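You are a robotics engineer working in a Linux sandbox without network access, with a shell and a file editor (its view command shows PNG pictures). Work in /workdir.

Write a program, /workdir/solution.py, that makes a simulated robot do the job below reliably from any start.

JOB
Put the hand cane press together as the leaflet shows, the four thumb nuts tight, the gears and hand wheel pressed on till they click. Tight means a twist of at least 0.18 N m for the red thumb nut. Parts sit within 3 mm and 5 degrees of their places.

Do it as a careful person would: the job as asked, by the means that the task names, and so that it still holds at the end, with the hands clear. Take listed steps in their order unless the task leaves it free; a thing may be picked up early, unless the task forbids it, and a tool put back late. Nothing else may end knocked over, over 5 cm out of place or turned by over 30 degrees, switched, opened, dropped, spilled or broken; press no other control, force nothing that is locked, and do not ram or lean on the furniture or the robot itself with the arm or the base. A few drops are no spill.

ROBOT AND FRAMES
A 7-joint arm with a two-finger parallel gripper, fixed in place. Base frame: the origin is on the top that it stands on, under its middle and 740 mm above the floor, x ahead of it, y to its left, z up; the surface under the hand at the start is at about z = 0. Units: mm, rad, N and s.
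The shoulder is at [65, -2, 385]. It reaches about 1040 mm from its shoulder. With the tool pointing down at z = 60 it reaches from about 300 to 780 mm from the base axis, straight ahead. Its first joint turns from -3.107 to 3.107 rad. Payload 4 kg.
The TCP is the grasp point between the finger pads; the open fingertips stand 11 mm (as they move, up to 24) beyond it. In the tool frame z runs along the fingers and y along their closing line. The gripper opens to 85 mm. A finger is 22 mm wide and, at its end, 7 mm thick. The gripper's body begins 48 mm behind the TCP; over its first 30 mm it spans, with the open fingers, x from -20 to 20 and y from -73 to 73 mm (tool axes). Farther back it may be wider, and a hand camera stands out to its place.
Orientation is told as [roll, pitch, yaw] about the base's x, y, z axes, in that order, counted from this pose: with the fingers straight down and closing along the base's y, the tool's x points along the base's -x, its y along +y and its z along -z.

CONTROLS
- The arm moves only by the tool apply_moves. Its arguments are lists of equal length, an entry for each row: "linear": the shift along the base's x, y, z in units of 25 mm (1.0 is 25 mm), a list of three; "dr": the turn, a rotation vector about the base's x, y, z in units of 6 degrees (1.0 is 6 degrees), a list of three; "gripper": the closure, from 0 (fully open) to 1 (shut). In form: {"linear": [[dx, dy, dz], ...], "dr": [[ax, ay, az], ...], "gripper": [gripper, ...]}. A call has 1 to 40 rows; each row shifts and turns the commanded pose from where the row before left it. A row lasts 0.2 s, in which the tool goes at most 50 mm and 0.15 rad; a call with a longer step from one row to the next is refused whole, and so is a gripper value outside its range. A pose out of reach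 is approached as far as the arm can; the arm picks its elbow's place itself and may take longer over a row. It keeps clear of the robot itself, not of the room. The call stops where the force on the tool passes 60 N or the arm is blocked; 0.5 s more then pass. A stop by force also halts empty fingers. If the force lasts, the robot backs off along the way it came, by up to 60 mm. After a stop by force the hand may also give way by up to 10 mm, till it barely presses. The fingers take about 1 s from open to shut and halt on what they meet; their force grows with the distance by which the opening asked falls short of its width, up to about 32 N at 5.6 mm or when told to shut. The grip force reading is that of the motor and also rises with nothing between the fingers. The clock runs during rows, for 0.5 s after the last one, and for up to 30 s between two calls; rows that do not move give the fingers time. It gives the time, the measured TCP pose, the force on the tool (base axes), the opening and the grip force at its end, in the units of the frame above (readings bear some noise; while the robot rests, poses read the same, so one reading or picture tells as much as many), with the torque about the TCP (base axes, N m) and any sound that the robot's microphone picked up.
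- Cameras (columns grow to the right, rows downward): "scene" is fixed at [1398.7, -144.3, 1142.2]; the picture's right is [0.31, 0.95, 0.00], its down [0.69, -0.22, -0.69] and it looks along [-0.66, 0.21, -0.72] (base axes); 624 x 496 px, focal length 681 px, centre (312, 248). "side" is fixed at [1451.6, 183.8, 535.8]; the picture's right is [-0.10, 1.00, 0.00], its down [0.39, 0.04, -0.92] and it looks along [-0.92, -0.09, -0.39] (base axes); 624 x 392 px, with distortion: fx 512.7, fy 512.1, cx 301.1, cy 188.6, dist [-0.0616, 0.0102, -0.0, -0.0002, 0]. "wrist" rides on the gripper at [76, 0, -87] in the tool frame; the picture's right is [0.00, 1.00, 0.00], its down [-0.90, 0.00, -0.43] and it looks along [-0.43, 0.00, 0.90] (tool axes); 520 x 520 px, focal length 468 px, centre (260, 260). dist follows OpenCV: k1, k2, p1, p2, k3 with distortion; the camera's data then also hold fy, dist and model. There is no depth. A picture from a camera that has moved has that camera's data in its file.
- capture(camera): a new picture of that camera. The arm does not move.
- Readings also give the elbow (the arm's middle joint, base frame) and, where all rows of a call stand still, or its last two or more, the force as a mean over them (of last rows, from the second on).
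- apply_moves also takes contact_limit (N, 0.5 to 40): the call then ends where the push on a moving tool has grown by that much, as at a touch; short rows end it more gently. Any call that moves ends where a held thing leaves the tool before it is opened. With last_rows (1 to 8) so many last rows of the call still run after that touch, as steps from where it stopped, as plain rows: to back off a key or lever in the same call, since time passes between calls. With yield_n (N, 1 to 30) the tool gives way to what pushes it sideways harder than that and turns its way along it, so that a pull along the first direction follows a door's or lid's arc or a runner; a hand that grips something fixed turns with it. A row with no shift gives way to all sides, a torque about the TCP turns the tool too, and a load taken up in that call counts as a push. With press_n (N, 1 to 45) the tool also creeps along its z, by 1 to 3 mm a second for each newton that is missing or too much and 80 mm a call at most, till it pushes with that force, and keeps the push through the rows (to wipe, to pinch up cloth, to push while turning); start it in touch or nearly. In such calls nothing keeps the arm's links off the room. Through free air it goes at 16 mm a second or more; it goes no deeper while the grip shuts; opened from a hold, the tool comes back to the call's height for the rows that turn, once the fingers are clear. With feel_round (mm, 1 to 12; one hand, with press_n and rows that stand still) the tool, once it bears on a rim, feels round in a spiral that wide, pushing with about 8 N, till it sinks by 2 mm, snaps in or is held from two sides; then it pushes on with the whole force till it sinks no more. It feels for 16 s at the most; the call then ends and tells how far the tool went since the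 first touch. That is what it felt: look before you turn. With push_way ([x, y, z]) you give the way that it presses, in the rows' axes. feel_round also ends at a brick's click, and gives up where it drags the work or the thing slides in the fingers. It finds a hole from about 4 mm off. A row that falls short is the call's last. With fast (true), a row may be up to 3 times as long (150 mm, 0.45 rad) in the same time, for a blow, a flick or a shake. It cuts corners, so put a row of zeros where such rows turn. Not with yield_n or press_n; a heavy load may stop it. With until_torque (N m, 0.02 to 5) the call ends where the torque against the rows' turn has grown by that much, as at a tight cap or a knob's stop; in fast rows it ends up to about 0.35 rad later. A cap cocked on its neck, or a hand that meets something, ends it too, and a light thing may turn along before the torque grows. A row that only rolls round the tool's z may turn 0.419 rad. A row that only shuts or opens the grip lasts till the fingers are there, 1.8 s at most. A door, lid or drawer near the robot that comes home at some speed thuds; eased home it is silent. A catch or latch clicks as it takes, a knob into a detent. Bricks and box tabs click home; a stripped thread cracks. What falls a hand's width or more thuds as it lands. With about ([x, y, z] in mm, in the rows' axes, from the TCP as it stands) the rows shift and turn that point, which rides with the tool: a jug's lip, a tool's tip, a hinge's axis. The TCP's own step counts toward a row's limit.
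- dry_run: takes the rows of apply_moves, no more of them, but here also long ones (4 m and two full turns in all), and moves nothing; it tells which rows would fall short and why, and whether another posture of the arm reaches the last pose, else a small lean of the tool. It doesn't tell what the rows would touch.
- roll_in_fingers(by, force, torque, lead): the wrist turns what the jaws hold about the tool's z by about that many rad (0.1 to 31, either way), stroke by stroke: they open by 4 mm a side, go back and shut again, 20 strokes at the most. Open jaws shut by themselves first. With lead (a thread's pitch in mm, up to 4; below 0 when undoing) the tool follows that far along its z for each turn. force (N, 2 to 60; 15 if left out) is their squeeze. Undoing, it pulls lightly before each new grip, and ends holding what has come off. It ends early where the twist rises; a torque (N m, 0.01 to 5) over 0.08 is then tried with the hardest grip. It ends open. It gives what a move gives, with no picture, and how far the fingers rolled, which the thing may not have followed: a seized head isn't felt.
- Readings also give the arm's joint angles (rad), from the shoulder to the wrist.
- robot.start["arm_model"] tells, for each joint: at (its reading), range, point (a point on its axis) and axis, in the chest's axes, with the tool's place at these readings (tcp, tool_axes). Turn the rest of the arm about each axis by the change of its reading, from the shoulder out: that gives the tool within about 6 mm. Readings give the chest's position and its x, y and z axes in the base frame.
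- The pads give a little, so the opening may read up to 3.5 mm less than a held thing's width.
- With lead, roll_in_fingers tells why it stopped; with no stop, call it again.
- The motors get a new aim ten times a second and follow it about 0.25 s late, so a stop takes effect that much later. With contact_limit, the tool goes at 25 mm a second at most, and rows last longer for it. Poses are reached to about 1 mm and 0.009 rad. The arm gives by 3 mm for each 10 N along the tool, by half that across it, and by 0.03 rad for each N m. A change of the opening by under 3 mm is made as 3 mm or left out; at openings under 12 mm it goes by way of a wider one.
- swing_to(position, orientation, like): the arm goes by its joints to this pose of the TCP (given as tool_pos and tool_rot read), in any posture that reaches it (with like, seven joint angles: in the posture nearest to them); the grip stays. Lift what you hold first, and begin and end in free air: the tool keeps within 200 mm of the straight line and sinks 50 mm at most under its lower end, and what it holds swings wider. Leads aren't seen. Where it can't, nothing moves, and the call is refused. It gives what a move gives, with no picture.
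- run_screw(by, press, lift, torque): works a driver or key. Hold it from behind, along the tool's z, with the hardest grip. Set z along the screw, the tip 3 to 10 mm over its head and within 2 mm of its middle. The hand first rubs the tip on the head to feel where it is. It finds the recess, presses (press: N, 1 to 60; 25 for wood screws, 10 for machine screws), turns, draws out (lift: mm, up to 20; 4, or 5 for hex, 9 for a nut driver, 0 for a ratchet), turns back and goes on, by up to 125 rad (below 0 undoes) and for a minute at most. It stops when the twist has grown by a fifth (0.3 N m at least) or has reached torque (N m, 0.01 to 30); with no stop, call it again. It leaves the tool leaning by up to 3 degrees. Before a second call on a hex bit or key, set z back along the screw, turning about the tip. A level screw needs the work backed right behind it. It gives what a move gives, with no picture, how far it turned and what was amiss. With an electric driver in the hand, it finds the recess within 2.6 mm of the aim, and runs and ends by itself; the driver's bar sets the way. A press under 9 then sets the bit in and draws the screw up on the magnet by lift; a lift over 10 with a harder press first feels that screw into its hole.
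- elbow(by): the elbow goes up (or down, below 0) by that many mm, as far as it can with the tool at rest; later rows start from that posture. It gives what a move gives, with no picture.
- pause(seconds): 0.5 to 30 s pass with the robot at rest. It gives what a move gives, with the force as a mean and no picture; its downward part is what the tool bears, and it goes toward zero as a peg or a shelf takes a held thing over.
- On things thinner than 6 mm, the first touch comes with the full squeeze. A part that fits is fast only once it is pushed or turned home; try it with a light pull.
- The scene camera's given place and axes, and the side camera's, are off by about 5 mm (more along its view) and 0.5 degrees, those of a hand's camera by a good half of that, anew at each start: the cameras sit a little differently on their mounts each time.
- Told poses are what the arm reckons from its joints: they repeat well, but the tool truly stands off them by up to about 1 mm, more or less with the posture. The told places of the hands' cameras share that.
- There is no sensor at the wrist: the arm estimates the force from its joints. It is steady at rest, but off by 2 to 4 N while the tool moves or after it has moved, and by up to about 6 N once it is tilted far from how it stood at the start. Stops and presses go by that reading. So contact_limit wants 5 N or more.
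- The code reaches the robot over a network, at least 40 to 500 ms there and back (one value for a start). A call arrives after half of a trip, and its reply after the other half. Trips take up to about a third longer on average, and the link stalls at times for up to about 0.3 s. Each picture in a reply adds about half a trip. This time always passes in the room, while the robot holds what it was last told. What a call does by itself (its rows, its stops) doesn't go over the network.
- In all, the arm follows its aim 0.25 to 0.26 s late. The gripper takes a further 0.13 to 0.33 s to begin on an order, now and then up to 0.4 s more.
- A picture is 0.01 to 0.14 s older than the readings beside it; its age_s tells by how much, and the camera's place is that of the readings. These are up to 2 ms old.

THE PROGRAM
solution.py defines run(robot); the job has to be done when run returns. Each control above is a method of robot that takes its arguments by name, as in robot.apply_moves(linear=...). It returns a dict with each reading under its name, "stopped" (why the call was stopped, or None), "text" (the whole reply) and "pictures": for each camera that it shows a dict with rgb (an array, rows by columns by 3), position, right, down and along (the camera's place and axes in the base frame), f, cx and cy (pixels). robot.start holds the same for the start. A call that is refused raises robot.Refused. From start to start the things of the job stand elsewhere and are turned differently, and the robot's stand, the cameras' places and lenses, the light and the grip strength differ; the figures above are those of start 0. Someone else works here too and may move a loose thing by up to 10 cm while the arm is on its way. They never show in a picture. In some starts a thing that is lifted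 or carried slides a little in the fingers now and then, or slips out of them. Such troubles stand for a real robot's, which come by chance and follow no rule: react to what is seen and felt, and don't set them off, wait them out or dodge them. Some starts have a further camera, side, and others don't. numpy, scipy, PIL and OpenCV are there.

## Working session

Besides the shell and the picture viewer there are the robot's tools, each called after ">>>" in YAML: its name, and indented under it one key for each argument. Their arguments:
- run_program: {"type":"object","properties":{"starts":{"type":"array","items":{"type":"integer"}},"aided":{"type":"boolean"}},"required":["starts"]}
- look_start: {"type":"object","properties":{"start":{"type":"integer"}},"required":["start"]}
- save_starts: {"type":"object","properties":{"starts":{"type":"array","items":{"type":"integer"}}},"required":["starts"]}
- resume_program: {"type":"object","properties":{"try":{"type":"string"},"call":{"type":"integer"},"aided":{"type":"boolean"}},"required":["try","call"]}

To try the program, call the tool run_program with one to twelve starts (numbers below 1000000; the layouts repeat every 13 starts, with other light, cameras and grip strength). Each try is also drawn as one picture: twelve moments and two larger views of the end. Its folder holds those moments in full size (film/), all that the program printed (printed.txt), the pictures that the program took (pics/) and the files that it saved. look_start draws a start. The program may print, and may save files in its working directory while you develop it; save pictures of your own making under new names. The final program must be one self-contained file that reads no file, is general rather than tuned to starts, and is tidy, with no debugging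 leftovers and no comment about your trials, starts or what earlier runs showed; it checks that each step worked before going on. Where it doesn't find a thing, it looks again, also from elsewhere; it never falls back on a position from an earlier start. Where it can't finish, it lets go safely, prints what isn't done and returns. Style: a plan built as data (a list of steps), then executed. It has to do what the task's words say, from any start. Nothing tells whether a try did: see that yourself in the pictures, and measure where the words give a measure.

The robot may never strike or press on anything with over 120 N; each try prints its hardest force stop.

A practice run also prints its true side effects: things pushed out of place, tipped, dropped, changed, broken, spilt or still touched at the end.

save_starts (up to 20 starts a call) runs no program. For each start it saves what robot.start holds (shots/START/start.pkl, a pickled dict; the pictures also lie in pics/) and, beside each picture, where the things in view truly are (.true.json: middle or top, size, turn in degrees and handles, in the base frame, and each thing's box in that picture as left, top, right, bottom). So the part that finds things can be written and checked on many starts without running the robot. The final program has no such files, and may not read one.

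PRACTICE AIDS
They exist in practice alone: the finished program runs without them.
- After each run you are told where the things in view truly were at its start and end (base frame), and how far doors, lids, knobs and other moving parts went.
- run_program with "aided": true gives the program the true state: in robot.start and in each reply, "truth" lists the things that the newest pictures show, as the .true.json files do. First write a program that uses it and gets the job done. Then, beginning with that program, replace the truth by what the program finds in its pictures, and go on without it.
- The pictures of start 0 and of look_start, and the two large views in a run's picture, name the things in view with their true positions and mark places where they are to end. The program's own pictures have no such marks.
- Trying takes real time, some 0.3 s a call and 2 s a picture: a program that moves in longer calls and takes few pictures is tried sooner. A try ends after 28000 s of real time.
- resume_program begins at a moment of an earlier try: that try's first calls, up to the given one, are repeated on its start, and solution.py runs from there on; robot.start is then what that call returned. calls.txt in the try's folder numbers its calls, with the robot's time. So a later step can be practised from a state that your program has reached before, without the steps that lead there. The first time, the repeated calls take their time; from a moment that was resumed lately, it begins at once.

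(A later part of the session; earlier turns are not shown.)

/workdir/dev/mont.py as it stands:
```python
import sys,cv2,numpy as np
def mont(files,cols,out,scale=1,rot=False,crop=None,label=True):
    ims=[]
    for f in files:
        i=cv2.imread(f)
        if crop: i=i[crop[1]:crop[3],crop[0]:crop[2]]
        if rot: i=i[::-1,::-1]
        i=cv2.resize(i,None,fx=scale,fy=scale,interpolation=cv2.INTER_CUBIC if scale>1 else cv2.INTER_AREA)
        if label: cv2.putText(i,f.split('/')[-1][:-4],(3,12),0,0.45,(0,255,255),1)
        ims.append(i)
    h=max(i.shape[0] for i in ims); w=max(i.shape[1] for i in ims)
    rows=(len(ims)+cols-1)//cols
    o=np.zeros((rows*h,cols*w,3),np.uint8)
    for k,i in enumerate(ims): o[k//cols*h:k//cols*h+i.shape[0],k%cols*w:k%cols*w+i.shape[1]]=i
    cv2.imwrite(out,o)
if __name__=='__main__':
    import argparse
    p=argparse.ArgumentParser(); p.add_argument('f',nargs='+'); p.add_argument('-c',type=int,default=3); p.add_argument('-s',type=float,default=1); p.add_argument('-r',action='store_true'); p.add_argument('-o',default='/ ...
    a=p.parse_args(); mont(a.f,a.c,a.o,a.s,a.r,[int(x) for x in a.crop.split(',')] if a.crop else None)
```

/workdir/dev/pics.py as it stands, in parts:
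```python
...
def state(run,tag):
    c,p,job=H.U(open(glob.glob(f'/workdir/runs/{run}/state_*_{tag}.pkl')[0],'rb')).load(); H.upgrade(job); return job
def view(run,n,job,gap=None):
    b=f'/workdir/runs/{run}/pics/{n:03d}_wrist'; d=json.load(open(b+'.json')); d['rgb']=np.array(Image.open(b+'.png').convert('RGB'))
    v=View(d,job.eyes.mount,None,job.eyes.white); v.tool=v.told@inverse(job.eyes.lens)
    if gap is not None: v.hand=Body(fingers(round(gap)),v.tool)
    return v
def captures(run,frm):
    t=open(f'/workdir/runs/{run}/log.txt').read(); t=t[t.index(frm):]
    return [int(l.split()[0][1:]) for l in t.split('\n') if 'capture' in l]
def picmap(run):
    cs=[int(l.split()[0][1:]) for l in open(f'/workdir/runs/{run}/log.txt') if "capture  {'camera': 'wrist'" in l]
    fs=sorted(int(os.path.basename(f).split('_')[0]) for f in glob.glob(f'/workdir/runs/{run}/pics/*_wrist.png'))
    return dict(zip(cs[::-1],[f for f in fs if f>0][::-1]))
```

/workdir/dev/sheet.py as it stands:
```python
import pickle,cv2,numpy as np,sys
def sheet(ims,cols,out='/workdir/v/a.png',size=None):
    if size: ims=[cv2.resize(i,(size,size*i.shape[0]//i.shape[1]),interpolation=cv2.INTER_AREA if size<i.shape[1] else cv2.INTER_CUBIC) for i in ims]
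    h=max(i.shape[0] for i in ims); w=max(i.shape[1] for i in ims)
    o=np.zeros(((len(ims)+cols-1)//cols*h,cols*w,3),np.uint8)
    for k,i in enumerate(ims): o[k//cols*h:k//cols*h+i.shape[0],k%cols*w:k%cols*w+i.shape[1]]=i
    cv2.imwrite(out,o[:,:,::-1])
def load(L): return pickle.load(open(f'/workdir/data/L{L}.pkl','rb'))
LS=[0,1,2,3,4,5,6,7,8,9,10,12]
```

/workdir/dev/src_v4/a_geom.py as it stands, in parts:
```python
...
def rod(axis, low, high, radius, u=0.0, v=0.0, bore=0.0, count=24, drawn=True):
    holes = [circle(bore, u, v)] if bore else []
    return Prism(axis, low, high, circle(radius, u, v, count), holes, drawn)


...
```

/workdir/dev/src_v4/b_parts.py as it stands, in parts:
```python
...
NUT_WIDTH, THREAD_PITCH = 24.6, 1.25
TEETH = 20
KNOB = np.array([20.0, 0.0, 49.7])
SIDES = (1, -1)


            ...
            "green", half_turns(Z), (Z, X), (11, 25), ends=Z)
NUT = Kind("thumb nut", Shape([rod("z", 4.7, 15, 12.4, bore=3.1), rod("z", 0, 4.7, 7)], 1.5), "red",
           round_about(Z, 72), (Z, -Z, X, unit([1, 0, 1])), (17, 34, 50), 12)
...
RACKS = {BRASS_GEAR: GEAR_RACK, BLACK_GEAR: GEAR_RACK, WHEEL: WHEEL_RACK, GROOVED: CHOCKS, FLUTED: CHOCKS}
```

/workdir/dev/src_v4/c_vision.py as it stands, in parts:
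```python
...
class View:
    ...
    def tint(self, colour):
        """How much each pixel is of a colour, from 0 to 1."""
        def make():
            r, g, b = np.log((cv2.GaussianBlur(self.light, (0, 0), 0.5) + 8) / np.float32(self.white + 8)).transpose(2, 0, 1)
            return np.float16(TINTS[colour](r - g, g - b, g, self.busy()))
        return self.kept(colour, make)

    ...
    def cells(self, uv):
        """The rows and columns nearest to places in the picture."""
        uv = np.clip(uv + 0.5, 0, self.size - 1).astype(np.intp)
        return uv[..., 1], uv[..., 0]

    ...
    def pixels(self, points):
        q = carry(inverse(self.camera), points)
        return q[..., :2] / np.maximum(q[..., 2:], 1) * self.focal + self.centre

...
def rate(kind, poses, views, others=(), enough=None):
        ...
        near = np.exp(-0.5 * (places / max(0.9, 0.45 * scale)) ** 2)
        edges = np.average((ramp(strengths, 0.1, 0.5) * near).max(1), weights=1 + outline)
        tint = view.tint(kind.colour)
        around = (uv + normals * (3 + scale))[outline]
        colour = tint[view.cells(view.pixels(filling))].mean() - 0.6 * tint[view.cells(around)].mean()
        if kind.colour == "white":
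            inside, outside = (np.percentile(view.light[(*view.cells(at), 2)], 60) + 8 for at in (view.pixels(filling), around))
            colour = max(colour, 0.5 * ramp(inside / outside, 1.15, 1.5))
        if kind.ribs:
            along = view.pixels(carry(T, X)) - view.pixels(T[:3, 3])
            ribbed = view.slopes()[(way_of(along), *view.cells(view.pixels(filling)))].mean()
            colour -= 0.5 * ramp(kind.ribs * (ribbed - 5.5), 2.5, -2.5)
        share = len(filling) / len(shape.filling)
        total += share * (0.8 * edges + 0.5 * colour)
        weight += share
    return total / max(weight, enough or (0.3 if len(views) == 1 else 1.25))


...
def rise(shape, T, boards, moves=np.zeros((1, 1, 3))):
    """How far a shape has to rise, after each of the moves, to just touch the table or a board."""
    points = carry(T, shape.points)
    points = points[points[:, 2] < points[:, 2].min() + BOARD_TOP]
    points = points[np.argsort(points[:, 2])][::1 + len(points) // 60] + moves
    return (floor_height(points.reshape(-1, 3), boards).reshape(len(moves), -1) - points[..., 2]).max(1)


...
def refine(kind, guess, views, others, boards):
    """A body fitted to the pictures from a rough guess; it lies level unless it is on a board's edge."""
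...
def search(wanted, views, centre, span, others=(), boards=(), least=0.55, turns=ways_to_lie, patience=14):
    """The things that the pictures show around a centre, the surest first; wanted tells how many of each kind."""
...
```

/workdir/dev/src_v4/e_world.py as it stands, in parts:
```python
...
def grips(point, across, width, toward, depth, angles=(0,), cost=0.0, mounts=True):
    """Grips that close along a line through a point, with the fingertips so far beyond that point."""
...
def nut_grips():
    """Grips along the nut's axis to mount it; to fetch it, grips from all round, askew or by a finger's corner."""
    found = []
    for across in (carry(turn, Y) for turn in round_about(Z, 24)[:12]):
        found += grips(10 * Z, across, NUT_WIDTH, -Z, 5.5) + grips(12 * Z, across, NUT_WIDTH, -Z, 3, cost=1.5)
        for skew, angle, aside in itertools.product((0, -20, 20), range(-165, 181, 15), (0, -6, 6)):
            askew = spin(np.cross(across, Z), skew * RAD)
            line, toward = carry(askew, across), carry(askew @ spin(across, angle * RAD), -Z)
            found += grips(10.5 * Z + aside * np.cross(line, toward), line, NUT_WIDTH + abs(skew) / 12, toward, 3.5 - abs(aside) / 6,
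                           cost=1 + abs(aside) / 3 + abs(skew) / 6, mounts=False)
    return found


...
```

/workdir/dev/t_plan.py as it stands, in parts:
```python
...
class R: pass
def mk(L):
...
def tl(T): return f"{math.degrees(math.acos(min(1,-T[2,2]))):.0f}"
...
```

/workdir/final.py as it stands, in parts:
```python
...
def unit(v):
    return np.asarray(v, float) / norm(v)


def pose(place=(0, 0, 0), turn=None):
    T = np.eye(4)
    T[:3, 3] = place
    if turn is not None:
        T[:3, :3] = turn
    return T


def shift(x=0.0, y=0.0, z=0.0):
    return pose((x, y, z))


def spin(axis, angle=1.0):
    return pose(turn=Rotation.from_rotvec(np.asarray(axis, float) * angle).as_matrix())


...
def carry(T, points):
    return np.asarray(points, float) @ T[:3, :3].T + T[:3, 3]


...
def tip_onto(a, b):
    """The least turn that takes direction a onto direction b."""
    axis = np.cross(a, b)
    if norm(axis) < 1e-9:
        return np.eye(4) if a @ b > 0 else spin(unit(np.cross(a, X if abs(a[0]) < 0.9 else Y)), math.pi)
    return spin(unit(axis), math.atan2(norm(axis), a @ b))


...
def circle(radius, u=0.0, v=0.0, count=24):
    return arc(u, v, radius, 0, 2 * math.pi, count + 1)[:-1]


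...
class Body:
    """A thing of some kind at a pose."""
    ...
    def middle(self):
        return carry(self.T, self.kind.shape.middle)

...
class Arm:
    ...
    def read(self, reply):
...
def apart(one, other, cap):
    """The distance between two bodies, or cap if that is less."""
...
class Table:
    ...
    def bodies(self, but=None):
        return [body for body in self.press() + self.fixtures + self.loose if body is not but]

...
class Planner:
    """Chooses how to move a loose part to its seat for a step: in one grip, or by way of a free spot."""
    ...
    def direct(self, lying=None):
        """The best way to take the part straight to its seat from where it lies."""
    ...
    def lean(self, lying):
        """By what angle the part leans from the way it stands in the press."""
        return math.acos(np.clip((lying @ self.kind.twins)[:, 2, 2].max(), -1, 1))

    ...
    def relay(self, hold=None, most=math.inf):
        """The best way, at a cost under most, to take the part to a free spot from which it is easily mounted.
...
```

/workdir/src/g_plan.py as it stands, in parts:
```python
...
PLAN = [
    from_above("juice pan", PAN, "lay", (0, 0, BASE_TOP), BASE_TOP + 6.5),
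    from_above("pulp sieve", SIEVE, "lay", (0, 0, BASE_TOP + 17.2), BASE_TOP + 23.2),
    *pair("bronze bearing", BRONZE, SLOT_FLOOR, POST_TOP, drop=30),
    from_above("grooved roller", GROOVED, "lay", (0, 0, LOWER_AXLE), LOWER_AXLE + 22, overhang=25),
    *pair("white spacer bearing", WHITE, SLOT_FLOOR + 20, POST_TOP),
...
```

>>> run_program:
  starts: [11,42,44,40,45,41]

```text
start 11: the simulator could not run this start; take another

start 42: the program ran to its end; ended at 4008 s after 1344 calls; force stops 0; side effects: none; picture: runs/037_start42/film.png
truly, at the start (base frame, mm): green cane press frame middle [506.0, 0.0, 95.0], turned -56.0 degrees; steel juice pan middle [255.0, -198.0, 20.0], turned 45.0 degrees; pulp sieve middle [351.0, -101.0, 19.0], turned 45.0 degrees; bronze bearing middle [303.0, -324.0, 18.0], turned -60.0 degrees; white spacer bearing middle [357.0, -272.0, 31.0], turned 45.0 degrees; black pressure bearing middle [396.0, -233.0, 27.0], turned 45.0 degrees; green yoke middle [418.0, -165.0, 14.0], turned 139.0 degrees; bronze bearing middle [372.0, -389.0, 18.0], turned -94.0 degrees; white spacer bearing middle [410.0, -325.0, 31.0], turned 45.0 degrees; black pressure bearing middle [449.0, -286.0, 27.0], turned 45.0 degrees; green yoke middle [482.0, -219.0, 14.0], turned 98.0 degrees; grooved short roller middle [734.0, 232.0, 30.0], turned 134.0 degrees; fluted long roller middle [688.0, 293.0, 30.0], turned 136.0 degrees; red thumb nut middle [900.0, 127.0, 16.0], turned -29.0 degrees; red thumb nut middle [774.0, 64.0, 16.0], turned -145.0 degrees; red thumb nut middle [710.0, 85.0, 16.0], turned -46.0 degrees
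truly, at the end (base frame, mm): green cane press frame middle [506.0, 0.0, 95.0], turned -56.0 degrees; steel juice pan middle [506.0, 0.0, 28.0], turned 124.0 degrees; pulp sieve middle [507.0, 0.0, 44.0], turned 124.0 degrees; bronze bearing middle [470.0, 53.0, 75.0], turned 124.0 degrees; white spacer bearing middle [471.0, 53.0, 108.0], turned -56.0 degrees; black pressure bearing middle [471.0, 53.0, 150.0], turned 124.0 degrees; green yoke middle [471.0, 53.0, 175.0], turned -56.0 degrees; bronze bearing middle [542.0, -53.0, 75.0], turned 124.0 degrees; white spacer bearing middle [543.0, -53.0, 108.0], turned 124.0 degrees; black pressure bearing middle [542.0, -53.0, 150.0], turned -56.0 degrees; green yoke middle [543.0, -52.0, 174.0], turned 124.0 degrees; grooved short roller middle [511.0, -7.0, 84.0], turned -146.0 degrees; fluted long roller middle [517.0, -15.0, 130.0], turned -147.0 degrees; red thumb nut middle [919.0, 63.0, 8.0], turned 47.0 degrees; red thumb nut middle [448.0, 38.0, 187.0], turned -132.0 degrees; red thumb nut middle [565.0, -38.0, 187.0], turned -70.0 degrees
bronze bearing on the drive side: the part left the fingers
white spacer bearing on the far side: the part left the fingers
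white spacer bearing on the far side: the part left the fingers
white spacer bearing on the far side: the part left the fingers
yoke on the drive side: the part left the fingers
thumb nut 3: the part left the fingers
thumb nut 4: the part cannot be gripped
thumb nut 4: the part cannot be gripped
thumb nut 4: the part cannot be gripped
thumb nut 4: the part cannot be gripped
thumb nut 4: the part cannot be gripped
thumb nut 4: the part cannot be gripped
thumb nut 4: the part cannot be gripped
thumb nut 4: the part cannot be gripped
thumb nut 4: the part cannot be gripped
FAILED gave up on the thumb nut 4
not done: thumb nut 4, brass gear, black gear, hand wheel
cpu 654

start 44: the program ran to its end; ended at 3398 s after 1126 calls; force stops 0; side effects: none; picture: runs/037_start44/film.png
truly, at the start (base frame, mm): green cane press frame middle [416.0, 415.0, 95.0], turned -175.0 degrees; steel juice pan middle [270.0, 40.0, 20.0], turned 90.0 degrees; pulp sieve middle [264.0, 229.0, 19.0], turned 105.0 degrees; bronze bearing middle [376.0, -12.0, 18.0], turned 179.0 degrees; white spacer bearing middle [426.0, 279.0, 11.0], turned -7.0 degrees; black pressure bearing middle [367.0, 115.0, 27.0], turned -159.0 degrees; green yoke middle [430.0, 168.0, 14.0], turned 90.0 degrees; bronze bearing middle [443.0, 4.0, 18.0], turned 92.0 degrees; white spacer bearing middle [470.0, 60.0, 31.0], turned 90.0 degrees; black pressure bearing middle [458.0, 128.0, 27.0], turned 69.0 degrees; green yoke middle [530.0, 137.0, 11.0], turned 23.0 degrees; grooved short roller middle [305.0, 683.0, 30.0], turned 179.0 degrees; fluted long roller middle [230.0, 694.0, 30.0], turned -179.0 degrees; red thumb nut middle [401.0, 697.0, 16.0], turned -13.0 degrees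; red thumb nut middle [329.0, 541.0, 8.0], turned -41.0 degrees; red thumb nut middle [464.0, 598.0, 16.0], turned -172.0 degrees
truly, at the end (base frame, mm): green cane press frame middle [416.0, 415.0, 95.0], turned -175.0 degrees; steel juice pan middle [417.0, 414.0, 28.0], turned 5.0 degrees; pulp sieve middle [417.0, 414.0, 44.0], turned -175.0 degrees; bronze bearing middle [481.0, 420.0, 75.0], turned -175.0 degrees; white spacer bearing middle [481.0, 421.0, 108.0], turned 5.0 degrees; black pressure bearing middle [481.0, 421.0, 150.0], turned -175.0 degrees; green yoke middle [480.0, 420.0, 174.0], turned -175.0 degrees; white spacer bearing middle [353.0, 410.0, 108.0], turned -175.0 degrees; black pressure bearing middle [353.0, 410.0, 150.0], turned 5.0 degrees; green yoke middle [353.0, 409.0, 174.0], turned -175.0 degrees; grooved short roller middle [408.0, 414.0, 84.0], turned 89.0 degrees; fluted long roller middle [398.0, 414.0, 130.0], turned -58.0 degrees; red thumb nut middle [478.0, 447.0, 187.0], turned -119.0 degrees; red thumb nut middle [355.0, 383.0, 187.0], turned -54.0 degrees; red thumb nut middle [482.0, 393.0, 187.0], turned -83.0 degrees; red thumb nut middle [350.0, 436.0, 187.0], turned -131.0 degrees
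bronze bearing on the drive side: the part left the fingers
fluted roller: the part left the fingers
hand wheel: the part left the fingers
The press is put together.
cpu 351

start 40: the program ran to its end; ended at 3144 s after 1061 calls; force stops 0; side effects: none; picture: runs/037_start40/film.png
truly, at the start (base frame, mm): green cane press frame middle [338.0, -288.0, 95.0], turned 113.0 degrees; steel juice pan middle [-60.0, -244.0, 20.0], turned -95.0 degrees; pulp sieve middle [127.0, -220.0, 19.0], turned 0.0 degrees; bronze bearing middle [-45.0, -345.0, 18.0], turned 0.0 degrees; white spacer bearing middle [10.0, -345.0, 31.0], turned 0.0 degrees; black pressure bearing middle [65.0, -345.0, 27.0], turned 0.0 degrees; green yoke middle [118.0, -380.0, 14.0], turned 0.0 degrees; bronze bearing middle [-45.0, -420.0, 18.0], turned 0.0 degrees; white spacer bearing middle [10.0, -420.0, 31.0], turned 0.0 degrees; black pressure bearing middle [65.0, -420.0, 27.0], turned 0.0 degrees; green yoke middle [172.0, -380.0, 14.0], turned 0.0 degrees; grooved short roller middle [629.0, -243.0, 30.0], turned 90.0 degrees; fluted long roller middle [638.0, -168.0, 30.0], turned 92.0 degrees; red thumb nut middle [503.0, -401.0, 12.0], turned 61.0 degrees; red thumb nut middle [570.0, -424.0, 16.0], turned -1.0 degrees; red thumb nut middle [697.0, -479.0, 8.0], turned -121.0 degrees
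truly, at the end (base frame, mm): green cane press frame middle [338.0, -288.0, 95.0], turned 112.0 degrees; steel juice pan middle [339.0, -288.0, 28.0], turned 113.0 degrees; pulp sieve middle [340.0, -288.0, 44.0], turned 112.0 degrees; bronze bearing middle [363.0, -347.0, 75.0], turned -67.0 degrees; white spacer bearing middle [363.0, -347.0, 108.0], turned 112.0 degrees; black pressure bearing middle [363.0, -347.0, 150.0], turned -68.0 degrees; green yoke middle [363.0, -347.0, 174.0], turned 113.0 degrees; bronze bearing middle [314.0, -229.0, 75.0], turned 113.0 degrees; white spacer bearing middle [314.0, -229.0, 108.0], turned 112.0 degrees; black pressure bearing middle [314.0, -229.0, 150.0], turned -68.0 degrees; green yoke middle [314.0, -229.0, 174.0], turned 113.0 degrees; grooved short roller middle [335.0, -280.0, 84.0], turned 16.0 degrees; fluted long roller middle [332.0, -271.0, 130.0], turned -157.0 degrees; red thumb nut middle [338.0, -357.0, 187.0], turned 80.0 degrees; red thumb nut middle [289.0, -239.0, 187.0], turned 13.0 degrees; red thumb nut middle [339.0, -218.0, 187.0], turned 169.0 degrees
grooved roller: the part left the fingers
thumb nut 1: the part left the fingers
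hand wheel: the part left the fingers
The press is put together.
cpu 350

start 45: the program ran to its end; ended at 4109 s after 1396 calls; force stops 0; side effects: none; picture: runs/037_start45/film.png
truly, at the start (base frame, mm): green cane press frame middle [417.0, 373.0, 95.0], turned -176.0 degrees; steel juice pan middle [314.0, -57.0, 20.0], turned 12.0 degrees; pulp sieve middle [320.0, 127.0, 19.0], turned 90.0 degrees; bronze bearing middle [445.0, -45.0, 18.0], turned 90.0 degrees; white spacer bearing middle [583.0, 129.0, 27.0], turned -61.0 degrees; black pressure bearing middle [424.0, 155.0, 27.0], turned -86.0 degrees; green yoke middle [480.0, 118.0, 14.0], turned 90.0 degrees; bronze bearing middle [580.0, 5.0, 15.0], turned 69.0 degrees; white spacer bearing middle [520.0, 10.0, 31.0], turned 90.0 degrees; black pressure bearing middle [520.0, 65.0, 27.0], turned 90.0 degrees; green yoke middle [512.0, 204.0, 11.0], turned 52.0 degrees; grooved short roller middle [355.0, 633.0, 30.0], turned 179.0 degrees; fluted long roller middle [280.0, 644.0, 30.0], turned -178.0 degrees; red thumb nut middle [541.0, 572.0, 16.0], turned -28.0 degrees; red thumb nut middle [462.0, 692.0, 16.0], turned -97.0 degrees; red thumb nut middle [486.0, 643.0, 16.0], turned -42.0 degrees
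truly, at the end (base frame, mm): green cane press frame middle [417.0, 373.0, 95.0], turned -176.0 degrees; steel juice pan middle [417.0, 372.0, 28.0], turned -176.0 degrees; pulp sieve middle [416.0, 373.0, 44.0], turned -176.0 degrees; bronze bearing middle [481.0, 377.0, 75.0], turned -177.0 degrees; white spacer bearing middle [481.0, 377.0, 108.0], turned 4.0 degrees; black pressure bearing middle [481.0, 377.0, 150.0], turned -177.0 degrees; green yoke middle [481.0, 377.0, 175.0], turned -176.0 degrees; bronze bearing middle [353.0, 368.0, 75.0], turned -176.0 degrees; white spacer bearing middle [354.0, 368.0, 108.0], turned -176.0 degrees; black pressure bearing middle [354.0, 369.0, 150.0], turned -176.0 degrees; green yoke middle [354.0, 369.0, 174.0], turned -177.0 degrees; grooved short roller middle [409.0, 372.0, 84.0], turned 93.0 degrees; fluted long roller middle [398.0, 371.0, 130.0], turned 92.0 degrees; red thumb nut middle [355.0, 342.0, 187.0], turned -104.0 degrees; red thumb nut middle [351.0, 395.0, 187.0], turned 178.0 degrees; red thumb nut middle [479.0, 404.0, 187.0], turned -150.0 degrees
juice pan: the part left the fingers
yoke on the drive side: the part left the fingers
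thumb nut 1: the part left the fingers
thumb nut 3: the part left the fingers
thumb nut 4: the part cannot be gripped
thumb nut 4: the part cannot be gripped
thumb nut 4: the part cannot be gripped
thumb nut 4: the part cannot be gripped
thumb nut 4: the part cannot be gripped
thumb nut 4: the part cannot be gripped
thumb nut 4: the part cannot be gripped
thumb nut 4: the part cannot be gripped
thumb nut 4: the part cannot be gripped
FAILED gave up on the thumb nut 4
not done: thumb nut 4, brass gear, black gear, hand wheel
cpu 442

start 41: the program ran to its end; ended at 3391 s after 1113 calls; force stops 0; side effects: none; picture: runs/037_start41/film.png
truly, at the start (base frame, mm): green cane press frame middle [577.0, -86.0, 95.0], turned -42.0 degrees; steel juice pan middle [255.0, -269.0, 20.0], turned 45.0 degrees; pulp sieve middle [352.0, -172.0, 19.0], turned 45.0 degrees; bronze bearing middle [294.0, -379.0, 18.0], turned 7.0 degrees; white spacer bearing middle [330.0, -331.0, 31.0], turned 129.0 degrees; black pressure bearing middle [396.0, -304.0, 27.0], turned 45.0 degrees; green yoke middle [437.0, -284.0, 14.0], turned 55.0 degrees; bronze bearing middle [458.0, -198.0, 18.0], turned -24.0 degrees; white spacer bearing middle [420.0, -413.0, 31.0], turned 113.0 degrees; black pressure bearing middle [449.0, -357.0, 27.0], turned 45.0 degrees; green yoke middle [581.0, -289.0, 11.0], turned -107.0 degrees; grooved short roller middle [734.0, 162.0, 30.0], turned 134.0 degrees; fluted long roller middle [688.0, 222.0, 30.0], turned 137.0 degrees; red thumb nut middle [848.0, 87.0, 16.0], turned -102.0 degrees; red thumb nut middle [809.0, 138.0, 16.0], turned 107.0 degrees; red thumb nut middle [785.0, -76.0, 9.0], turned -54.0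 degrees
truly, at the end (base frame, mm): green cane press frame middle [577.0, -86.0, 95.0], turned -42.0 degrees; steel juice pan middle [577.0, -85.0, 28.0], turned -42.0 degrees; pulp sieve middle [577.0, -84.0, 44.0], turned 138.0 degrees; bronze bearing middle [529.0, -42.0, 75.0], turned 138.0 degrees; white spacer bearing middle [529.0, -42.0, 108.0], turned -42.0 degrees; black pressure bearing middle [529.0, -43.0, 150.0], turned -42.0 degrees; green yoke middle [624.0, -129.0, 174.0], turned -42.0 degrees; bronze bearing middle [624.0, -129.0, 75.0], turned -42.0 degrees; white spacer bearing middle [624.0, -129.0, 108.0], turned -42.0 degrees; black pressure bearing middle [624.0, -129.0, 150.0], turned -42.0 degrees; green yoke middle [529.0, -43.0, 174.0], turned 139.0 degrees; grooved short roller middle [583.0, -91.0, 84.0], turned 48.0 degrees; fluted long roller middle [590.0, -98.0, 130.0], turned -140.0 degrees; red thumb nut middle [511.0, -63.0, 187.0], turned 107.0 degrees; red thumb nut middle [548.0, -23.0, 187.0], turned 1.0 degrees; red thumb nut middle [642.0, -109.0, 187.0], turned 94.0 degrees
bronze bearing on the drive side: the part left the fingers
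grooved roller: the part left the fingers
yoke on the drive side: the part left the fingers
thumb nut 4: the part is no longer where it was
The press is put together.
cpu 379
```

```bash
cd /workdir; for s in 42 45; do echo == $s; sed -n '/STEP thumb nut 3/,$p' runs/037_start$s/log.txt | grep '  > ' | grep -v "NONE', \[\]" | cut -c1-200 | head -48; done
```

```text
== 42
  > STEP thumb nut 3
  > search [('thumb nut', 1.18, [899.4, 125.4, 8.4, -1.6, 1.2, -2.1])] 0.3s
  > search ('NONE', ['brass gear', 'black gear']) 1.4s
  > choice inf 2.2
  > pick 43 1.0 [ 0.48 -0.04 -0.88]
  > hover 1.16 [ 0.2   0.66 -0.18 -0.    0.   -0.  ]
  > gripped 25.6 24.6 [-0.52 -0.15 -0.32  0.    0.   -0.  ]
  > PRACTICE DROP 119.54135086939883
  > TROUBLE the part left the fingers [890. 128. 148.]
  > frame 1.04 [ 0.19  0.01  0.07 -0.   -0.   -0.  ]
  > search [('board', 1.14, [364.6, -209.8, -1.7, -0.0, -0.1, 45.0]), ('board', 1.11, [775.1, 201.4, -1.8, -0.1, -0.0, 45.0])] 4.4s
  > search [('thumb nut', 1.09, [920.5, 62.2, 14.0, -179.9, -0.3, 175.9])] 1.6s
  > search [('thumb nut', 1.08, [866.1, 156.1, 7.1, 0.5, 0.7, -2.0])] 0.4s
  > choice inf 1.75
  > pick 43 1.0 [ 0.47 -0.12 -0.87]
  > hover 1.17 [-0.39 -0.04 -0.11  0.   -0.    0.  ]
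  > gripped 25.6 24.6 [-0.06  0.47 -0.07 -0.   -0.    0.  ]
  > carried 1.16 [-1.22 -0.27  0.    0.01  0.04  0.01]
  > down None [-0.4  0.3  0.1  0.  -0.  -0. ]
  > search [('thumb nut', 1.07, [739.9, -9.8, -1.1, -0.1, 0.2, 0.2])] 0.3s
  > search ('NONE', ['brass gear', 'black gear', 'thumb nut']) 2.7s
  > choice 0.23 inf
  > pick 43 0.0 [ 0.   -0.01 -1.  ]
  > hover 1.07 [ 0.69 -0.12 -0.2  -0.    0.01 -0.  ]
  > gripped 24.8 24.6 [ 0.2   0.21  0.03  0.   -0.   -0.  ]
  > sight 1.1 [-0.45  0.51  0.9  -0.    0.01 -0.  ] 0.84 [ 0.132  0.113  0.515  0.    -0.001 -0.   ]
  > sight 1.1 [-0.46 -0.25  0.32 -0.    0.   -0.  ] 0.95 [-0.126  0.27   0.324  0.001 -0.001  0.   ]
  > entry [ 0.48 -0.37  0.14 -0.   -0.    0.  ]
  > entered stopped in row 4: the force on the tool changed by as much as was asked; the commanded pose now lies on the row's line, as far along as the tool got 6.1 lead 12
  > on stud [-0.12 -0.33 -6.05 -0.   -0.    0.  ] [-2.1  0.4  0.3] 0.721
  > started 21 [ 0.24 -0.5  33.25] [-5.4  2.3  5.2] -1.676
  > rolled 2.8 [ 0.22 -0.01 29.65] [-1.   0.5  0.5] [-0.08, 0.08, -0.14]
  > rolled 0.3 [ 0.13 -0.67 31.05] [-1.9  1.9 -1.3] [-0.36, -0.09, -0.05]
  > rolled 0.0 [ 0.38 -0.48 28.25] [-0.8  0.7  0.5] [-0.15, -0.04, -0.15]
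  > register 0.99 [-0.342 -0.098  0.014 -0.001 -0.001  0.001]
  > check 1.12 [ 0.1 -0.   0.1] 1.6 True
  > STATE 15
  > STEP thumb nut 4
  > search [('thumb nut', 1.02, [919.2, 62.1, 15.2, -179.6, -1.9, 177.2])] 0.3s
  > search ('NONE', ['hand wheel', 'brass gear', 'black gear']) 5.0s
  > choice inf inf
  > TROUBLE the part cannot be gripped [875.  37.  86.]
  > frame 1.03 [ 0.3  -0.12  0.08  0.   -0.   -0.  ]
  > search [('board', 1.15, [364.5, -209.8, -1.9, -0.0, 0.0, 45.0]), ('board', 1.08, [775.6, 201.4, -1.8, -0.1, 0.0, 45.0])] 3.6s
  > search [('thumb nut', 0.97, [919.9, 62.7, 13.9, 179.8, -1.3, -177.8])] 0.3s
  > search ('NONE', ['hand wheel', 'brass gear', 'black gear']) 4.7s
  > choice inf inf
  > TROUBLE the part cannot be gripped [881.  49.  94.]
== 45
  > STEP thumb nut 3
  > search [('thumb nut', 1.11, [411.1, 502.8, 14.1, 92.4, -86.1, -5.9])] 0.7s
  > search ('NONE', ['black gear']) 2.5s
  > choice inf 17.12
  > pick 43 1.0 [-0.02  0.26 -0.97]
  > hover 1.05 [ 0.71  0.11 -0.42 -0.    0.    0.  ]
  > gripped 24.8 24.6 [-0.29 -0.3  -0.15  0.    0.    0.  ]
  > PRACTICE DROP 153.20810219738493
  > TROUBLE the part left the fingers [411. 488. 185.]
  > frame 1.06 [-0.25  0.14  0.05  0.    0.   -0.  ]
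  > search [('board', 1.14, [405.8, 640.4, -1.5, -0.1, 0.1, 90.1]), ('board', 1.13, [405.5, 58.7, -1.7, -0.0, -0.0, 90.0])] 4.3s
  > search [('thumb nut', 1.01, [399.7, 484.0, 13.9, -179.4, 0.0, -180.0])] 2.6s
  > search [('thumb nut', 1.14, [447.8, 693.7, 8.0, -0.7, 1.2, 2.8])] 0.3s
  > search ('NONE', ['brass gear']) 0.0s
  > choice inf 1.75
  > pick 43 1.0 [-0.04  0.49 -0.87]
  > hover 1.13 [ 0.01 -0.52 -0.22  0.    0.    0.  ]
  > gripped 24.8 24.6 [-0.39  0.05  0.03 -0.   -0.01 -0.  ]
  > carried 1.22 [ 0.47  0.66 -1.5   0.   -0.    0.  ]
  > down None [-0.5 -0.1  0.9  0.  -0.  -0. ]
  > search [('thumb nut', 1.07, [524.7, 157.5, 6.8, -0.2, 0.8, 2.2])] 0.3s
  > choice 0.23 inf
  > pick 43 0.0 [-0.01 -0.   -1.  ]
  > hover 1.08 [-0.57  0.01 -0.03  0.01 -0.02 -0.01]
  > gripped 24.8 24.6 [-0.52  0.37  0.05 -0.    0.    0.  ]
  > sight 1.04 [ 0.61  0.12  0.99 -0.   -0.02 -0.  ] 1.02 [ 0.126 -0.512  0.244  0.001 -0.     0.   ]
  > sight 1.09 [ 0.05  0.1   0.35 -0.01 -0.   -0.  ] 0.93 [ 0.078 -0.494  0.439  0.    -0.    -0.   ]
  > entry [ 0.05 -0.39 -0.07 -0.   -0.    0.  ]
  > entered stopped in row 4: the force on the tool changed by as much as was asked; the commanded pose now lies on the row's line, as far along as the tool got 6.2 lead 12
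  > on stud [-0.37 -0.23 -6.17 -0.   -0.    0.  ] [ 2.6 -0.2  3.2] 0.677
  > started 21 [ 1.22  0.1  33.46] [2.1 0.4 6. ] -1.768
  > rolled 3.1 [-0.08  0.19 31.36] [2.8 1.7 1.8] [-0.27, 0.3, -0.03]
  > rolled 0.6 [-0.01 -0.32 31.06] [1.9 1.5 1.8] [-0.25, 0.13, 0.01]
  > rolled 0.0 [ 0.73  0.24 28.16] [2.7 1.  1.2] [0.17, 0.26, 0.1]
  > register 0.88 [-0.321 -0.263  0.078 -0.     0.001  0.   ]
  > check 1.11 [ 0.1 -0.1  0.3] 0.5 True
  > STATE 15
  > STEP thumb nut 4
  > search [('thumb nut', 0.9, [399.3, 484.1, 13.9, -179.7, -0.2, -178.2])] 0.5s
  > search ('NONE', ['black gear']) 2.3s
  > choice inf 36.53
  > pick 43 3.0 [-0.   -0.01 -1.  ]
  > hover 0.92 [-0.01 -1.28  0.15 -0.01 -0.01 -0.  ]
  > gripped 25.2 24.6 [-0.12 -0.03  0.21  0.   -0.   -0.  ]
  > carried 0.99 [-0.52 -0.53  0.55 -0.01  0.01  0.  ]
  > down None [-0.4  0.3  0.4  0.   0.   0. ]
  > search [('thumb nut', 0.91, [526.1, 159.0, 4.7, -0.5, -1.3, 8.9])] 0.4s
  > choice inf inf
```

```bash
cd /workdir; sed -n '/STEP thumb nut 4/,$p' runs/037_start45/log.txt | grep "capture\|> search \[('thumb\|choice" | cut -c1-130 | head -32; cd runs/037_start45; ls o*thumb_nut.jpg | tail -12; python3 /workdir/dev/mont.py $(ls o*thumb_nut.jpg | sort -V | tail -10 | head -4) -c 2 -s 0.9
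```

```text
#949 t2829.6 capture  {'camera': 'wrist'} 
#953 t2844.5 capture  {'camera': 'wrist'} 
  > search [('thumb nut', 0.9, [399.3, 484.1, 13.9, -179.7, -0.2, -178.2])] 0.5s
  > choice inf 36.53
#958 t2869.2 capture  {'camera': 'wrist'} 
#966 t2882.6 capture  {'camera': 'wrist'} 
#973 t2891.7 capture  {'camera': 'wrist'} 
#977 t2903.5 capture  {'camera': 'wrist'} 
  > search [('thumb nut', 0.91, [526.1, 159.0, 4.7, -0.5, -1.3, 8.9])] 0.4s
  > choice inf inf
#982 t2914.4 capture  {'camera': 'wrist'} 
#985 t2925.9 capture  {'camera': 'wrist'} 
#988 t2931.6 capture  {'camera': 'wrist'} 
#991 t2938.0 capture  {'camera': 'wrist'} 
#994 t2951.4 capture  {'camera': 'wrist'} 
#997 t2965.2 capture  {'camera': 'wrist'} 
#1000 t2981.2 capture  {'camera': 'wrist'} 
#1003 t2990.6 capture  {'camera': 'wrist'} 
#1006 t2995.1 capture  {'camera': 'wrist'} 
#1010 t3005.4 capture  {'camera': 'wrist'} 
#1014 t3017.3 capture  {'camera': 'wrist'} 
  > search [('thumb nut', 0.89, [525.9, 158.9, 4.1, 0.2, -0.3, -4.5])] 0.7s
  > choice inf inf
#1019 t3028.3 capture  {'camera': 'wrist'} 
#1022 t3037.4 capture  {'camera': 'wrist'} 
#1025 t3043.3 capture  {'camera': 'wrist'} 
#1028 t3050.2 capture  {'camera': 'wrist'} 
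#1031 t3063.7 capture  {'camera': 'wrist'} 
#1034 t3077.5 capture  {'camera': 'wrist'} 
#1037 t3093.4 capture  {'camera': 'wrist'} 
#1040 t3102.8 capture  {'camera': 'wrist'} 
#1043 t3107.3 capture  {'camera': 'wrist'} 
o1393_thumb_nut.jpg
o409_thumb_nut.jpg
o641_thumb_nut.jpg
o697_thumb_nut.jpg
o721_thumb_nut.jpg
o763_thumb_nut.jpg
o789_thumb_nut.jpg
o832_thumb_nut.jpg
o887_thumb_nut.jpg
o911_thumb_nut.jpg
o953_thumb_nut.jpg
o977_thumb_nut.jpg
```

View /workdir/v/a.png

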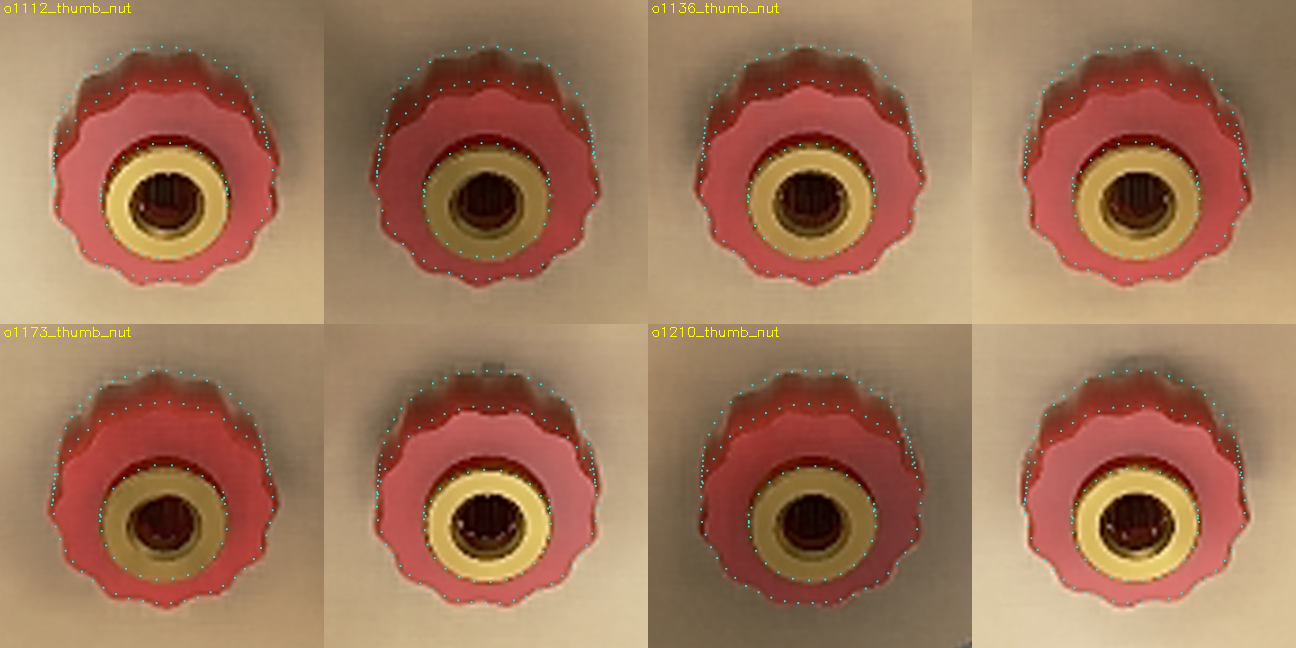

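```bash
cd /workdir; python3 - <<'E'
p='src/e_world.py'; s=open(p).read()
s=s.replace('''            found += grips(10.5 * Z + aside * np.cross(line, toward), line, NUT_WIDTH + abs(skew) / 12, toward, 3.5 - abs(aside) / 6,
                           cost=1 + abs(aside) / 3 + abs(skew) / 6, mounts=False)
''','''            point = (10.5 if abs(angle) < 110 else 5.5) * Z + aside * np.cross(line, toward)
            found += grips(point, line, NUT_WIDTH + abs(skew) / 12, toward, 3.5 - abs(aside) / 6,
                           cost=1 + abs(aside) / 3 + abs(skew) / 6, mounts=False)
''')
s=s.replace("range(-165, 181, 15), (0, -6, 6))","range(-165, 181, 15), (0, -6, 6))")
open(p,'w').write(s)
p='src/b_parts.py'; s=open(p).read()
s=s.replace('rod("z", 0, 4.7, 7)], 1.5)','rod("z", 0, 4.7, 7, bore=4)], 1.5)')
s=s.replace("KNOB = np.array([20.0, 0.0, 49.7])\n","KNOB = np.array([20.0, 0.0, 49.7])\nNUT_INSERT = np.c_[circle(5.5), np.zeros(24)]\n")
open(p,'w').write(s)
p='src/c_vision.py'; s=open(p).read()
s=s.replace('''        if kind.ribs:
            along =''','''        if kind is NUT and T[:3, 2] @ unit(view.eye - T[:3, 3]) < -0.5:
            colour += 0.4 - 0.8 * tint[view.cells(view.pixels(carry(T, NUT_INSERT)))].mean()
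        if kind.ribs:
            along =''')
open(p,'w').write(s)
E
cd dev; cat > t_nut.py <<'E'
from pics import *
import re
def pairs(run):
    L=open(f'/workdir/runs/{run}/log.txt').read().split('\n'); caps=[]
    for l in L:
        if "capture  {'camera': 'wrist'" in l: caps.append(int(l.split()[0][1:]))
        m=re.match(r"  > search \[\('thumb nut', ([\d.]+), (\[.*?\])\)\] ",l)
        if m and L[L.index(l)-1].count('capture'): yield caps[-2:],float(m[1]),eval(m[2])
for run in sys.argv[1:]:
    job=state(run,'end'); m=picmap(run); t=job.table; n=0
    for caps,r,e in list(pairs(run))[:16]:
        vs=[view(run,m[c],job,85) for c in caps]; p=np.array(e[:3]); o=[]
        f=c_vision.search({NUT:1},vs,p,30,[],t.boards)
        for up in (Z,-Z):
            T=pose(p*(1,1,0))@tip_onto(up,Z); T=shift(z=rise(NUT.shape,T,t.boards)[0])@T
            o.append(round(refine(NUT,T,vs,[],t.boards).rating,2))
        print(run[-2:],r,np.round(e[2:5]),'->',f and (round(f[0].rating,2),f[0].T[2,3].round(1),f[0].T[2,2].round(2)),o,flush=True)
E
export OMP_NUM_THREADS=1; (python3 t_nut.py 037_start45 037_start40 > /tmp/o2 2>&1 & python3 t_nut.py 037_start42 037_start41; wait; cat /tmp/o2) | sed 's/np.float64//g'
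```

```text
42 1.09 [ 6.  1. -0.] -> ((1.05), (6.4), (1.0)) [(1.05), (0.63)]
42 1.1 [ 8. -2.  1.] -> ((1.08), (8.0), (1.0)) [(1.08), (0.54)]
42 1.18 [ 8. -2.  1.] -> ((1.17), (8.4), (1.0)) [(1.17), (0.61)]
42 1.08 [7. 0. 1.] -> ((1.08), (7.0), (1.0)) [(1.08), (0.65)]
42 1.07 [-1. -0.  0.] -> ((1.03), (-1.0), (1.0)) [(1.03), (0.61)]
42 1.02 [  15. -180.   -2.] -> ((1.18), (14.8), (-1.0)) [(1.0), (1.18)]
42 0.97 [ 14. 180.  -1.] -> ((1.16), (13.9), (-1.0)) [(0.74), (1.15)]
42 0.98 [ 14. 180.  -1.] -> ((1.16), (13.8), (-1.0)) [(0.73), (1.16)]
42 1.01 [  14. -179.   -1.] -> ((1.19), (14.3), (-1.0)) [(0.73), (1.19)]
42 1.01 [  15. -180.   -1.] -> ((1.18), (14.4), (-1.0)) [(0.93), (1.18)]
42 0.97 [ 14. 180.  -2.] -> ((1.15), (14.1), (-1.0)) [(0.7), (1.14)]
42 0.97 [ 14. 180.  -1.] -> ((1.14), (14.0), (-1.0)) [(0.71), (1.15)]
42 1.01 [  15. -179.   -1.] -> ((1.19), (14.5), (-1.0)) [(0.94), (1.19)]
42 1.01 [  14. -180.   -2.] -> ((1.17), (14.3), (-1.0)) [(0.94), (1.17)]
41 1.08 [  2.  17. -10.] -> ((1.09), (2.2), (0.94)) [(1.08), (0.52)]
41 1.1 [8. 0. 2.] -> ((1.09), (7.4), (1.0)) [(1.08), (0.53)]
41 1.07 [ 7.  1. -0.] -> ((1.04), (7.2), (1.0)) [(1.04), (0.63)]
41 1.11 [  5.  34. -26.] -> ((1.07), (5.3), (0.75)) [(0.5), (0.52)]
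41 1.09 [7. 1. 1.] -> ((1.06), (6.9), (1.0)) [(1.06), (0.64)]
41 1.15 [ 8. -1.  2.] -> ((1.12), (7.7), (1.0)) [(1.12), (0.58)]
41 1.07 [ 7.  0. -0.] -> ((1.04), (6.9), (1.0)) [(1.04), (0.62)]
41 1.07 [7. 0. 1.] -> ((1.03), (7.0), (1.0)) [(1.03), (0.61)]
45 1.13 [ 8. -1.  1.] -> ((1.13), (7.8), (1.0)) [(1.13), (0.59)]
45 1.08 [ 8. -2.  1.] -> ((1.09), (7.7), (1.0)) [(1.08), (0.57)]
45 1.09 [ 7. -0.  1.] -> ((1.07), (6.9), (1.0)) [(1.07), (0.64)]
45 1.08 [ 7. -2.  1.] -> ((1.08), (7.2), (1.0)) [(1.07), (0.59)]
45 1.08 [ 7. -0. -0.] -> ((1.05), (6.6), (1.0)) [(1.05), (0.63)]
45 1.11 [ 14.  92. -86.] -> ((1.12), (13.7), (-0.0)) [(0.47), (0.6)]
45 1.14 [ 8. -1.  1.] -> ((1.13), (8.0), (1.0)) [(1.13), (0.58)]
45 1.07 [ 7. -0.  1.] -> ((1.04), (6.9), (1.0)) [(1.04), (0.61)]
45 0.9 [  14. -180.   -0.] -> ((1.06), (14.4), (-1.0)) [(0.89), (1.08)]
45 0.91 [ 5. -0. -1.] -> ((1.08), (22.5), (-1.0)) [(0.92), (1.07)]
45 0.89 [ 4.  0. -0.] -> ((1.07), (22.3), (-1.0)) [(0.89), (1.07)]
45 0.89 [  22. -180.    0.] -> ((1.06), (22.2), (-1.0)) [(0.88), (1.06)]
45 0.91 [ 22. 180.   0.] -> ((1.09), (22.3), (-1.0)) [(0.89), (1.09)]
45 0.9 [  22. -180.   -0.] -> ((1.05), (22.3), (-1.0)) [(0.89), (1.05)]
45 0.91 [  22. -180.    1.] -> ((1.09), (22.5), (-1.0)) [(0.91), (1.09)]
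45 0.94 [  23. -180.    1.] -> ((1.11), (22.9), (-1.0)) [(0.92), (1.12)]
40 1.08 [ 7. -1. -0.] -> ((1.04), (7.6), (1.0)) [(1.04), (0.63)]
40 1.08 [7. 0. 0.] -> ((1.05), (7.2), (1.0)) [(1.05), (0.65)]
40 1.08 [ 7. -0.  0.] -> ((1.05), (7.1), (1.0)) [(1.05), (0.63)]
40 1.12 [0. 2. 2.] -> ((1.11), (0.2), (1.0)) [(1.11), (0.55)]
40 1.08 [ 7. -0.  1.] -> ((1.04), (7.1), (1.0)) [(1.04), (0.63)]
40 1.12 [  7.  -1. -50.] -> ((1.12), (7.6), (0.65)) [(0.46), (0.43)]
40 1.07 [-1.  0.  0.] -> ((1.04), (-1.3), (1.0)) [(1.04), (0.62)]
```

```bash
cd /workdir/dev; cat > t_fallen4.py <<'E'
from t_plan import *
"""fetch loop for every kind in every way to lie, at random places near its start place"""
names=sys.argv[1].split(',')
for L in map(int,sys.argv[2:]):
    rng=np.random.default_rng(L)
    for k in map(int,names):
      st=PLAN[k]
      for up in st.kind.ups:
        j=mk(L); t=j.table; t0=time.time()
        for s in PLAN[:k]: t.loose.remove(next(p for p in t.loose if p.kind is s.kind))
        t.seated={s.name:Body(s.kind,s.seat) for s in PLAN[:k]}
        w=max((p for p in t.loose if p.kind is st.kind),key=lambda p:norm(p.middle)); home=w.middle
        while 1:
            T=pose(home+np.r_[rng.normal(0,35,2),0])@spin(Z,rng.uniform(0,7))@tip_onto(up,Z)
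            w.T=shift(z=rise(w.kind.shape,T,t.boards)[0])@T
            if all(apart(w,b,5)>0.5 for b in t.bodies(w)): break
        w.T=shift(z=-1)@w.T
        s=f"{L} {st.name[:6]} {up.round(1)} {w.middle.round()}"
        for n in range(5):
            pl=Planner(j,w,st); c=pl.direct()
            if c.cost<5+3*(w.kind in RACKS): break
            r=pl.relay(most=c.cost-2)
            if not r.grip: break
            s+=f" R[{r.cost:.0f}:{tl(w.T@r.grip.T)},{tl(r.target@r.grip.T)} {pl.lean(w.T)/RAD:.0f}>{pl.lean(r.target)/RAD:.0f}]"; w.T=shift(z=-1)@r.target
        print(s,round(c.cost,1),f'{time.time()-t0:.0f}s',flush=True)
E
export OMP_NUM_THREADS=1; (timeout 400 python3 t_fallen4.py 15 6 8 9 10 > /tmp/o2 2>&1 & timeout 400 python3 t_fallen4.py 15 3 5 1 2; wait; cat /tmp/o2)
```

```text
3 thumb  [0. 0. 1.] [844. -25.   6.] R[2:15,15 0>0] 0.1 4s
3 thumb  [-0. -0. -1.] [753.  48.  15.] R[25:30,60 180>90] R[3:45,45 90>0] 0.1 7s
3 thumb  [1. 0. 0.] [699.  63.  11.] R[18:15,45 90>45] R[1:17,30 45>0] 0.1 10s
3 thumb  [0.7 0.  0.7] [894.  75.  10.] R[21:47,45 45>45] 0.9 13s
5 thumb  [0. 0. 1.] [301. 494.   6.] 0.1 1s
5 thumb  [-0. -0. -1.] [344. 580.  15.] R[24:30,60 180>90] R[3:45,45 90>0] 0.4 9s
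5 thumb  [1. 0. 0.] [303. 511.  11.] R[7:30,60 90>0] 0.4 4s
5 thumb  [0.7 0.  0.7] [387. 545.  10.] R[2:15,30 45>0] 0.1 4s
1 thumb  [0. 0. 1.] [ 514. -372.   14.] 0.1 1s
1 thumb  [-0. -0. -1.] [ 456. -369.    7.] R[31:60,30 180>90] R[3:45,45 90>0] 0.1 10s
1 thumb  [1. 0. 0.] [ 489. -376.   11.] R[18:0,45 90>45] R[1:30,15 45>0] 0.1 11s
1 thumb  [0.7 0.  0.7] [ 516. -397.   18.] 4.6 1s
2 thumb  [0. 0. 1.] [685.  13.   6.] 0.1 1s
2 thumb  [-0. -0. -1.] [593.  95.   7.] R[29:45,45 180>90] R[2:45,45 90>0] 0.1 9s
2 thumb  [1. 0. 0.] [669.  52.  19.] R[10:30,60 90>0] 0.1 8s
2 thumb  [0.7 0.  0.7] [656.  61.  16.] R[1:15,30 45>0] 0.1 7s
6 thumb  [0. 0. 1.] [431. 501.  10.] 1.5 2s
6 thumb  [-0. -0. -1.] [382. 508.  14.] R[23:30,60 180>90] R[3:45,45 90>0] 0.1 9s
6 thumb  [1. 0. 0.] [389. 502.  16.] R[17:21,30 90>45] 0.7 7s
6 thumb  [0.7 0.  0.7] [384. 533.  18.] R[5:23,30 45>0] 0.1 14s
8 thumb  [0. 0. 1.] [337. 515.   6.] 0.1 1s
8 thumb  [-0. -0. -1.] [447. 588.  14.] R[25:30,60 180>90] R[3:45,45 90>0] 0.5 9s
8 thumb  [1. 0. 0.] [423. 566.  19.] R[21:21,60 90>45] R[2:15,30 45>0] 0.5 18s
8 thumb  [0.7 0.  0.7] [363. 550.  15.] 1.3 0s
9 thumb  [0. 0. 1.] [916. 146.  15.] R[4:30,30 0>0] 0.1 7s
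9 thumb  [-0. -0. -1.] [967. 177.  14.] inf 1s
9 thumb  [1. 0. 0.] [952. 144.  18.] R[21:52,0 90>45] 0.7 11s
9 thumb  [0.7 0.  0.7] [909.  64.  10.] 3.1 1s
10 thumb  [0. 0. 1.] [ 554. -550.    6.] R[1:15,15 0>0] 0.1 3s
10 thumb  [-0. -0. -1.] [ 601. -533.    7.] R[28:45,45 180>90] R[3:45,45 90>0] 0.1 10s
10 thumb  [1. 0. 0.] [ 629. -496.   19.] R[19:15,60 90>45] R[1:15,30 45>0] 0.1 10s
10 thumb  [0.7 0.  0.7] [ 580. -555.   10.] R[3:15,60 45>0] 0.1 4s
```

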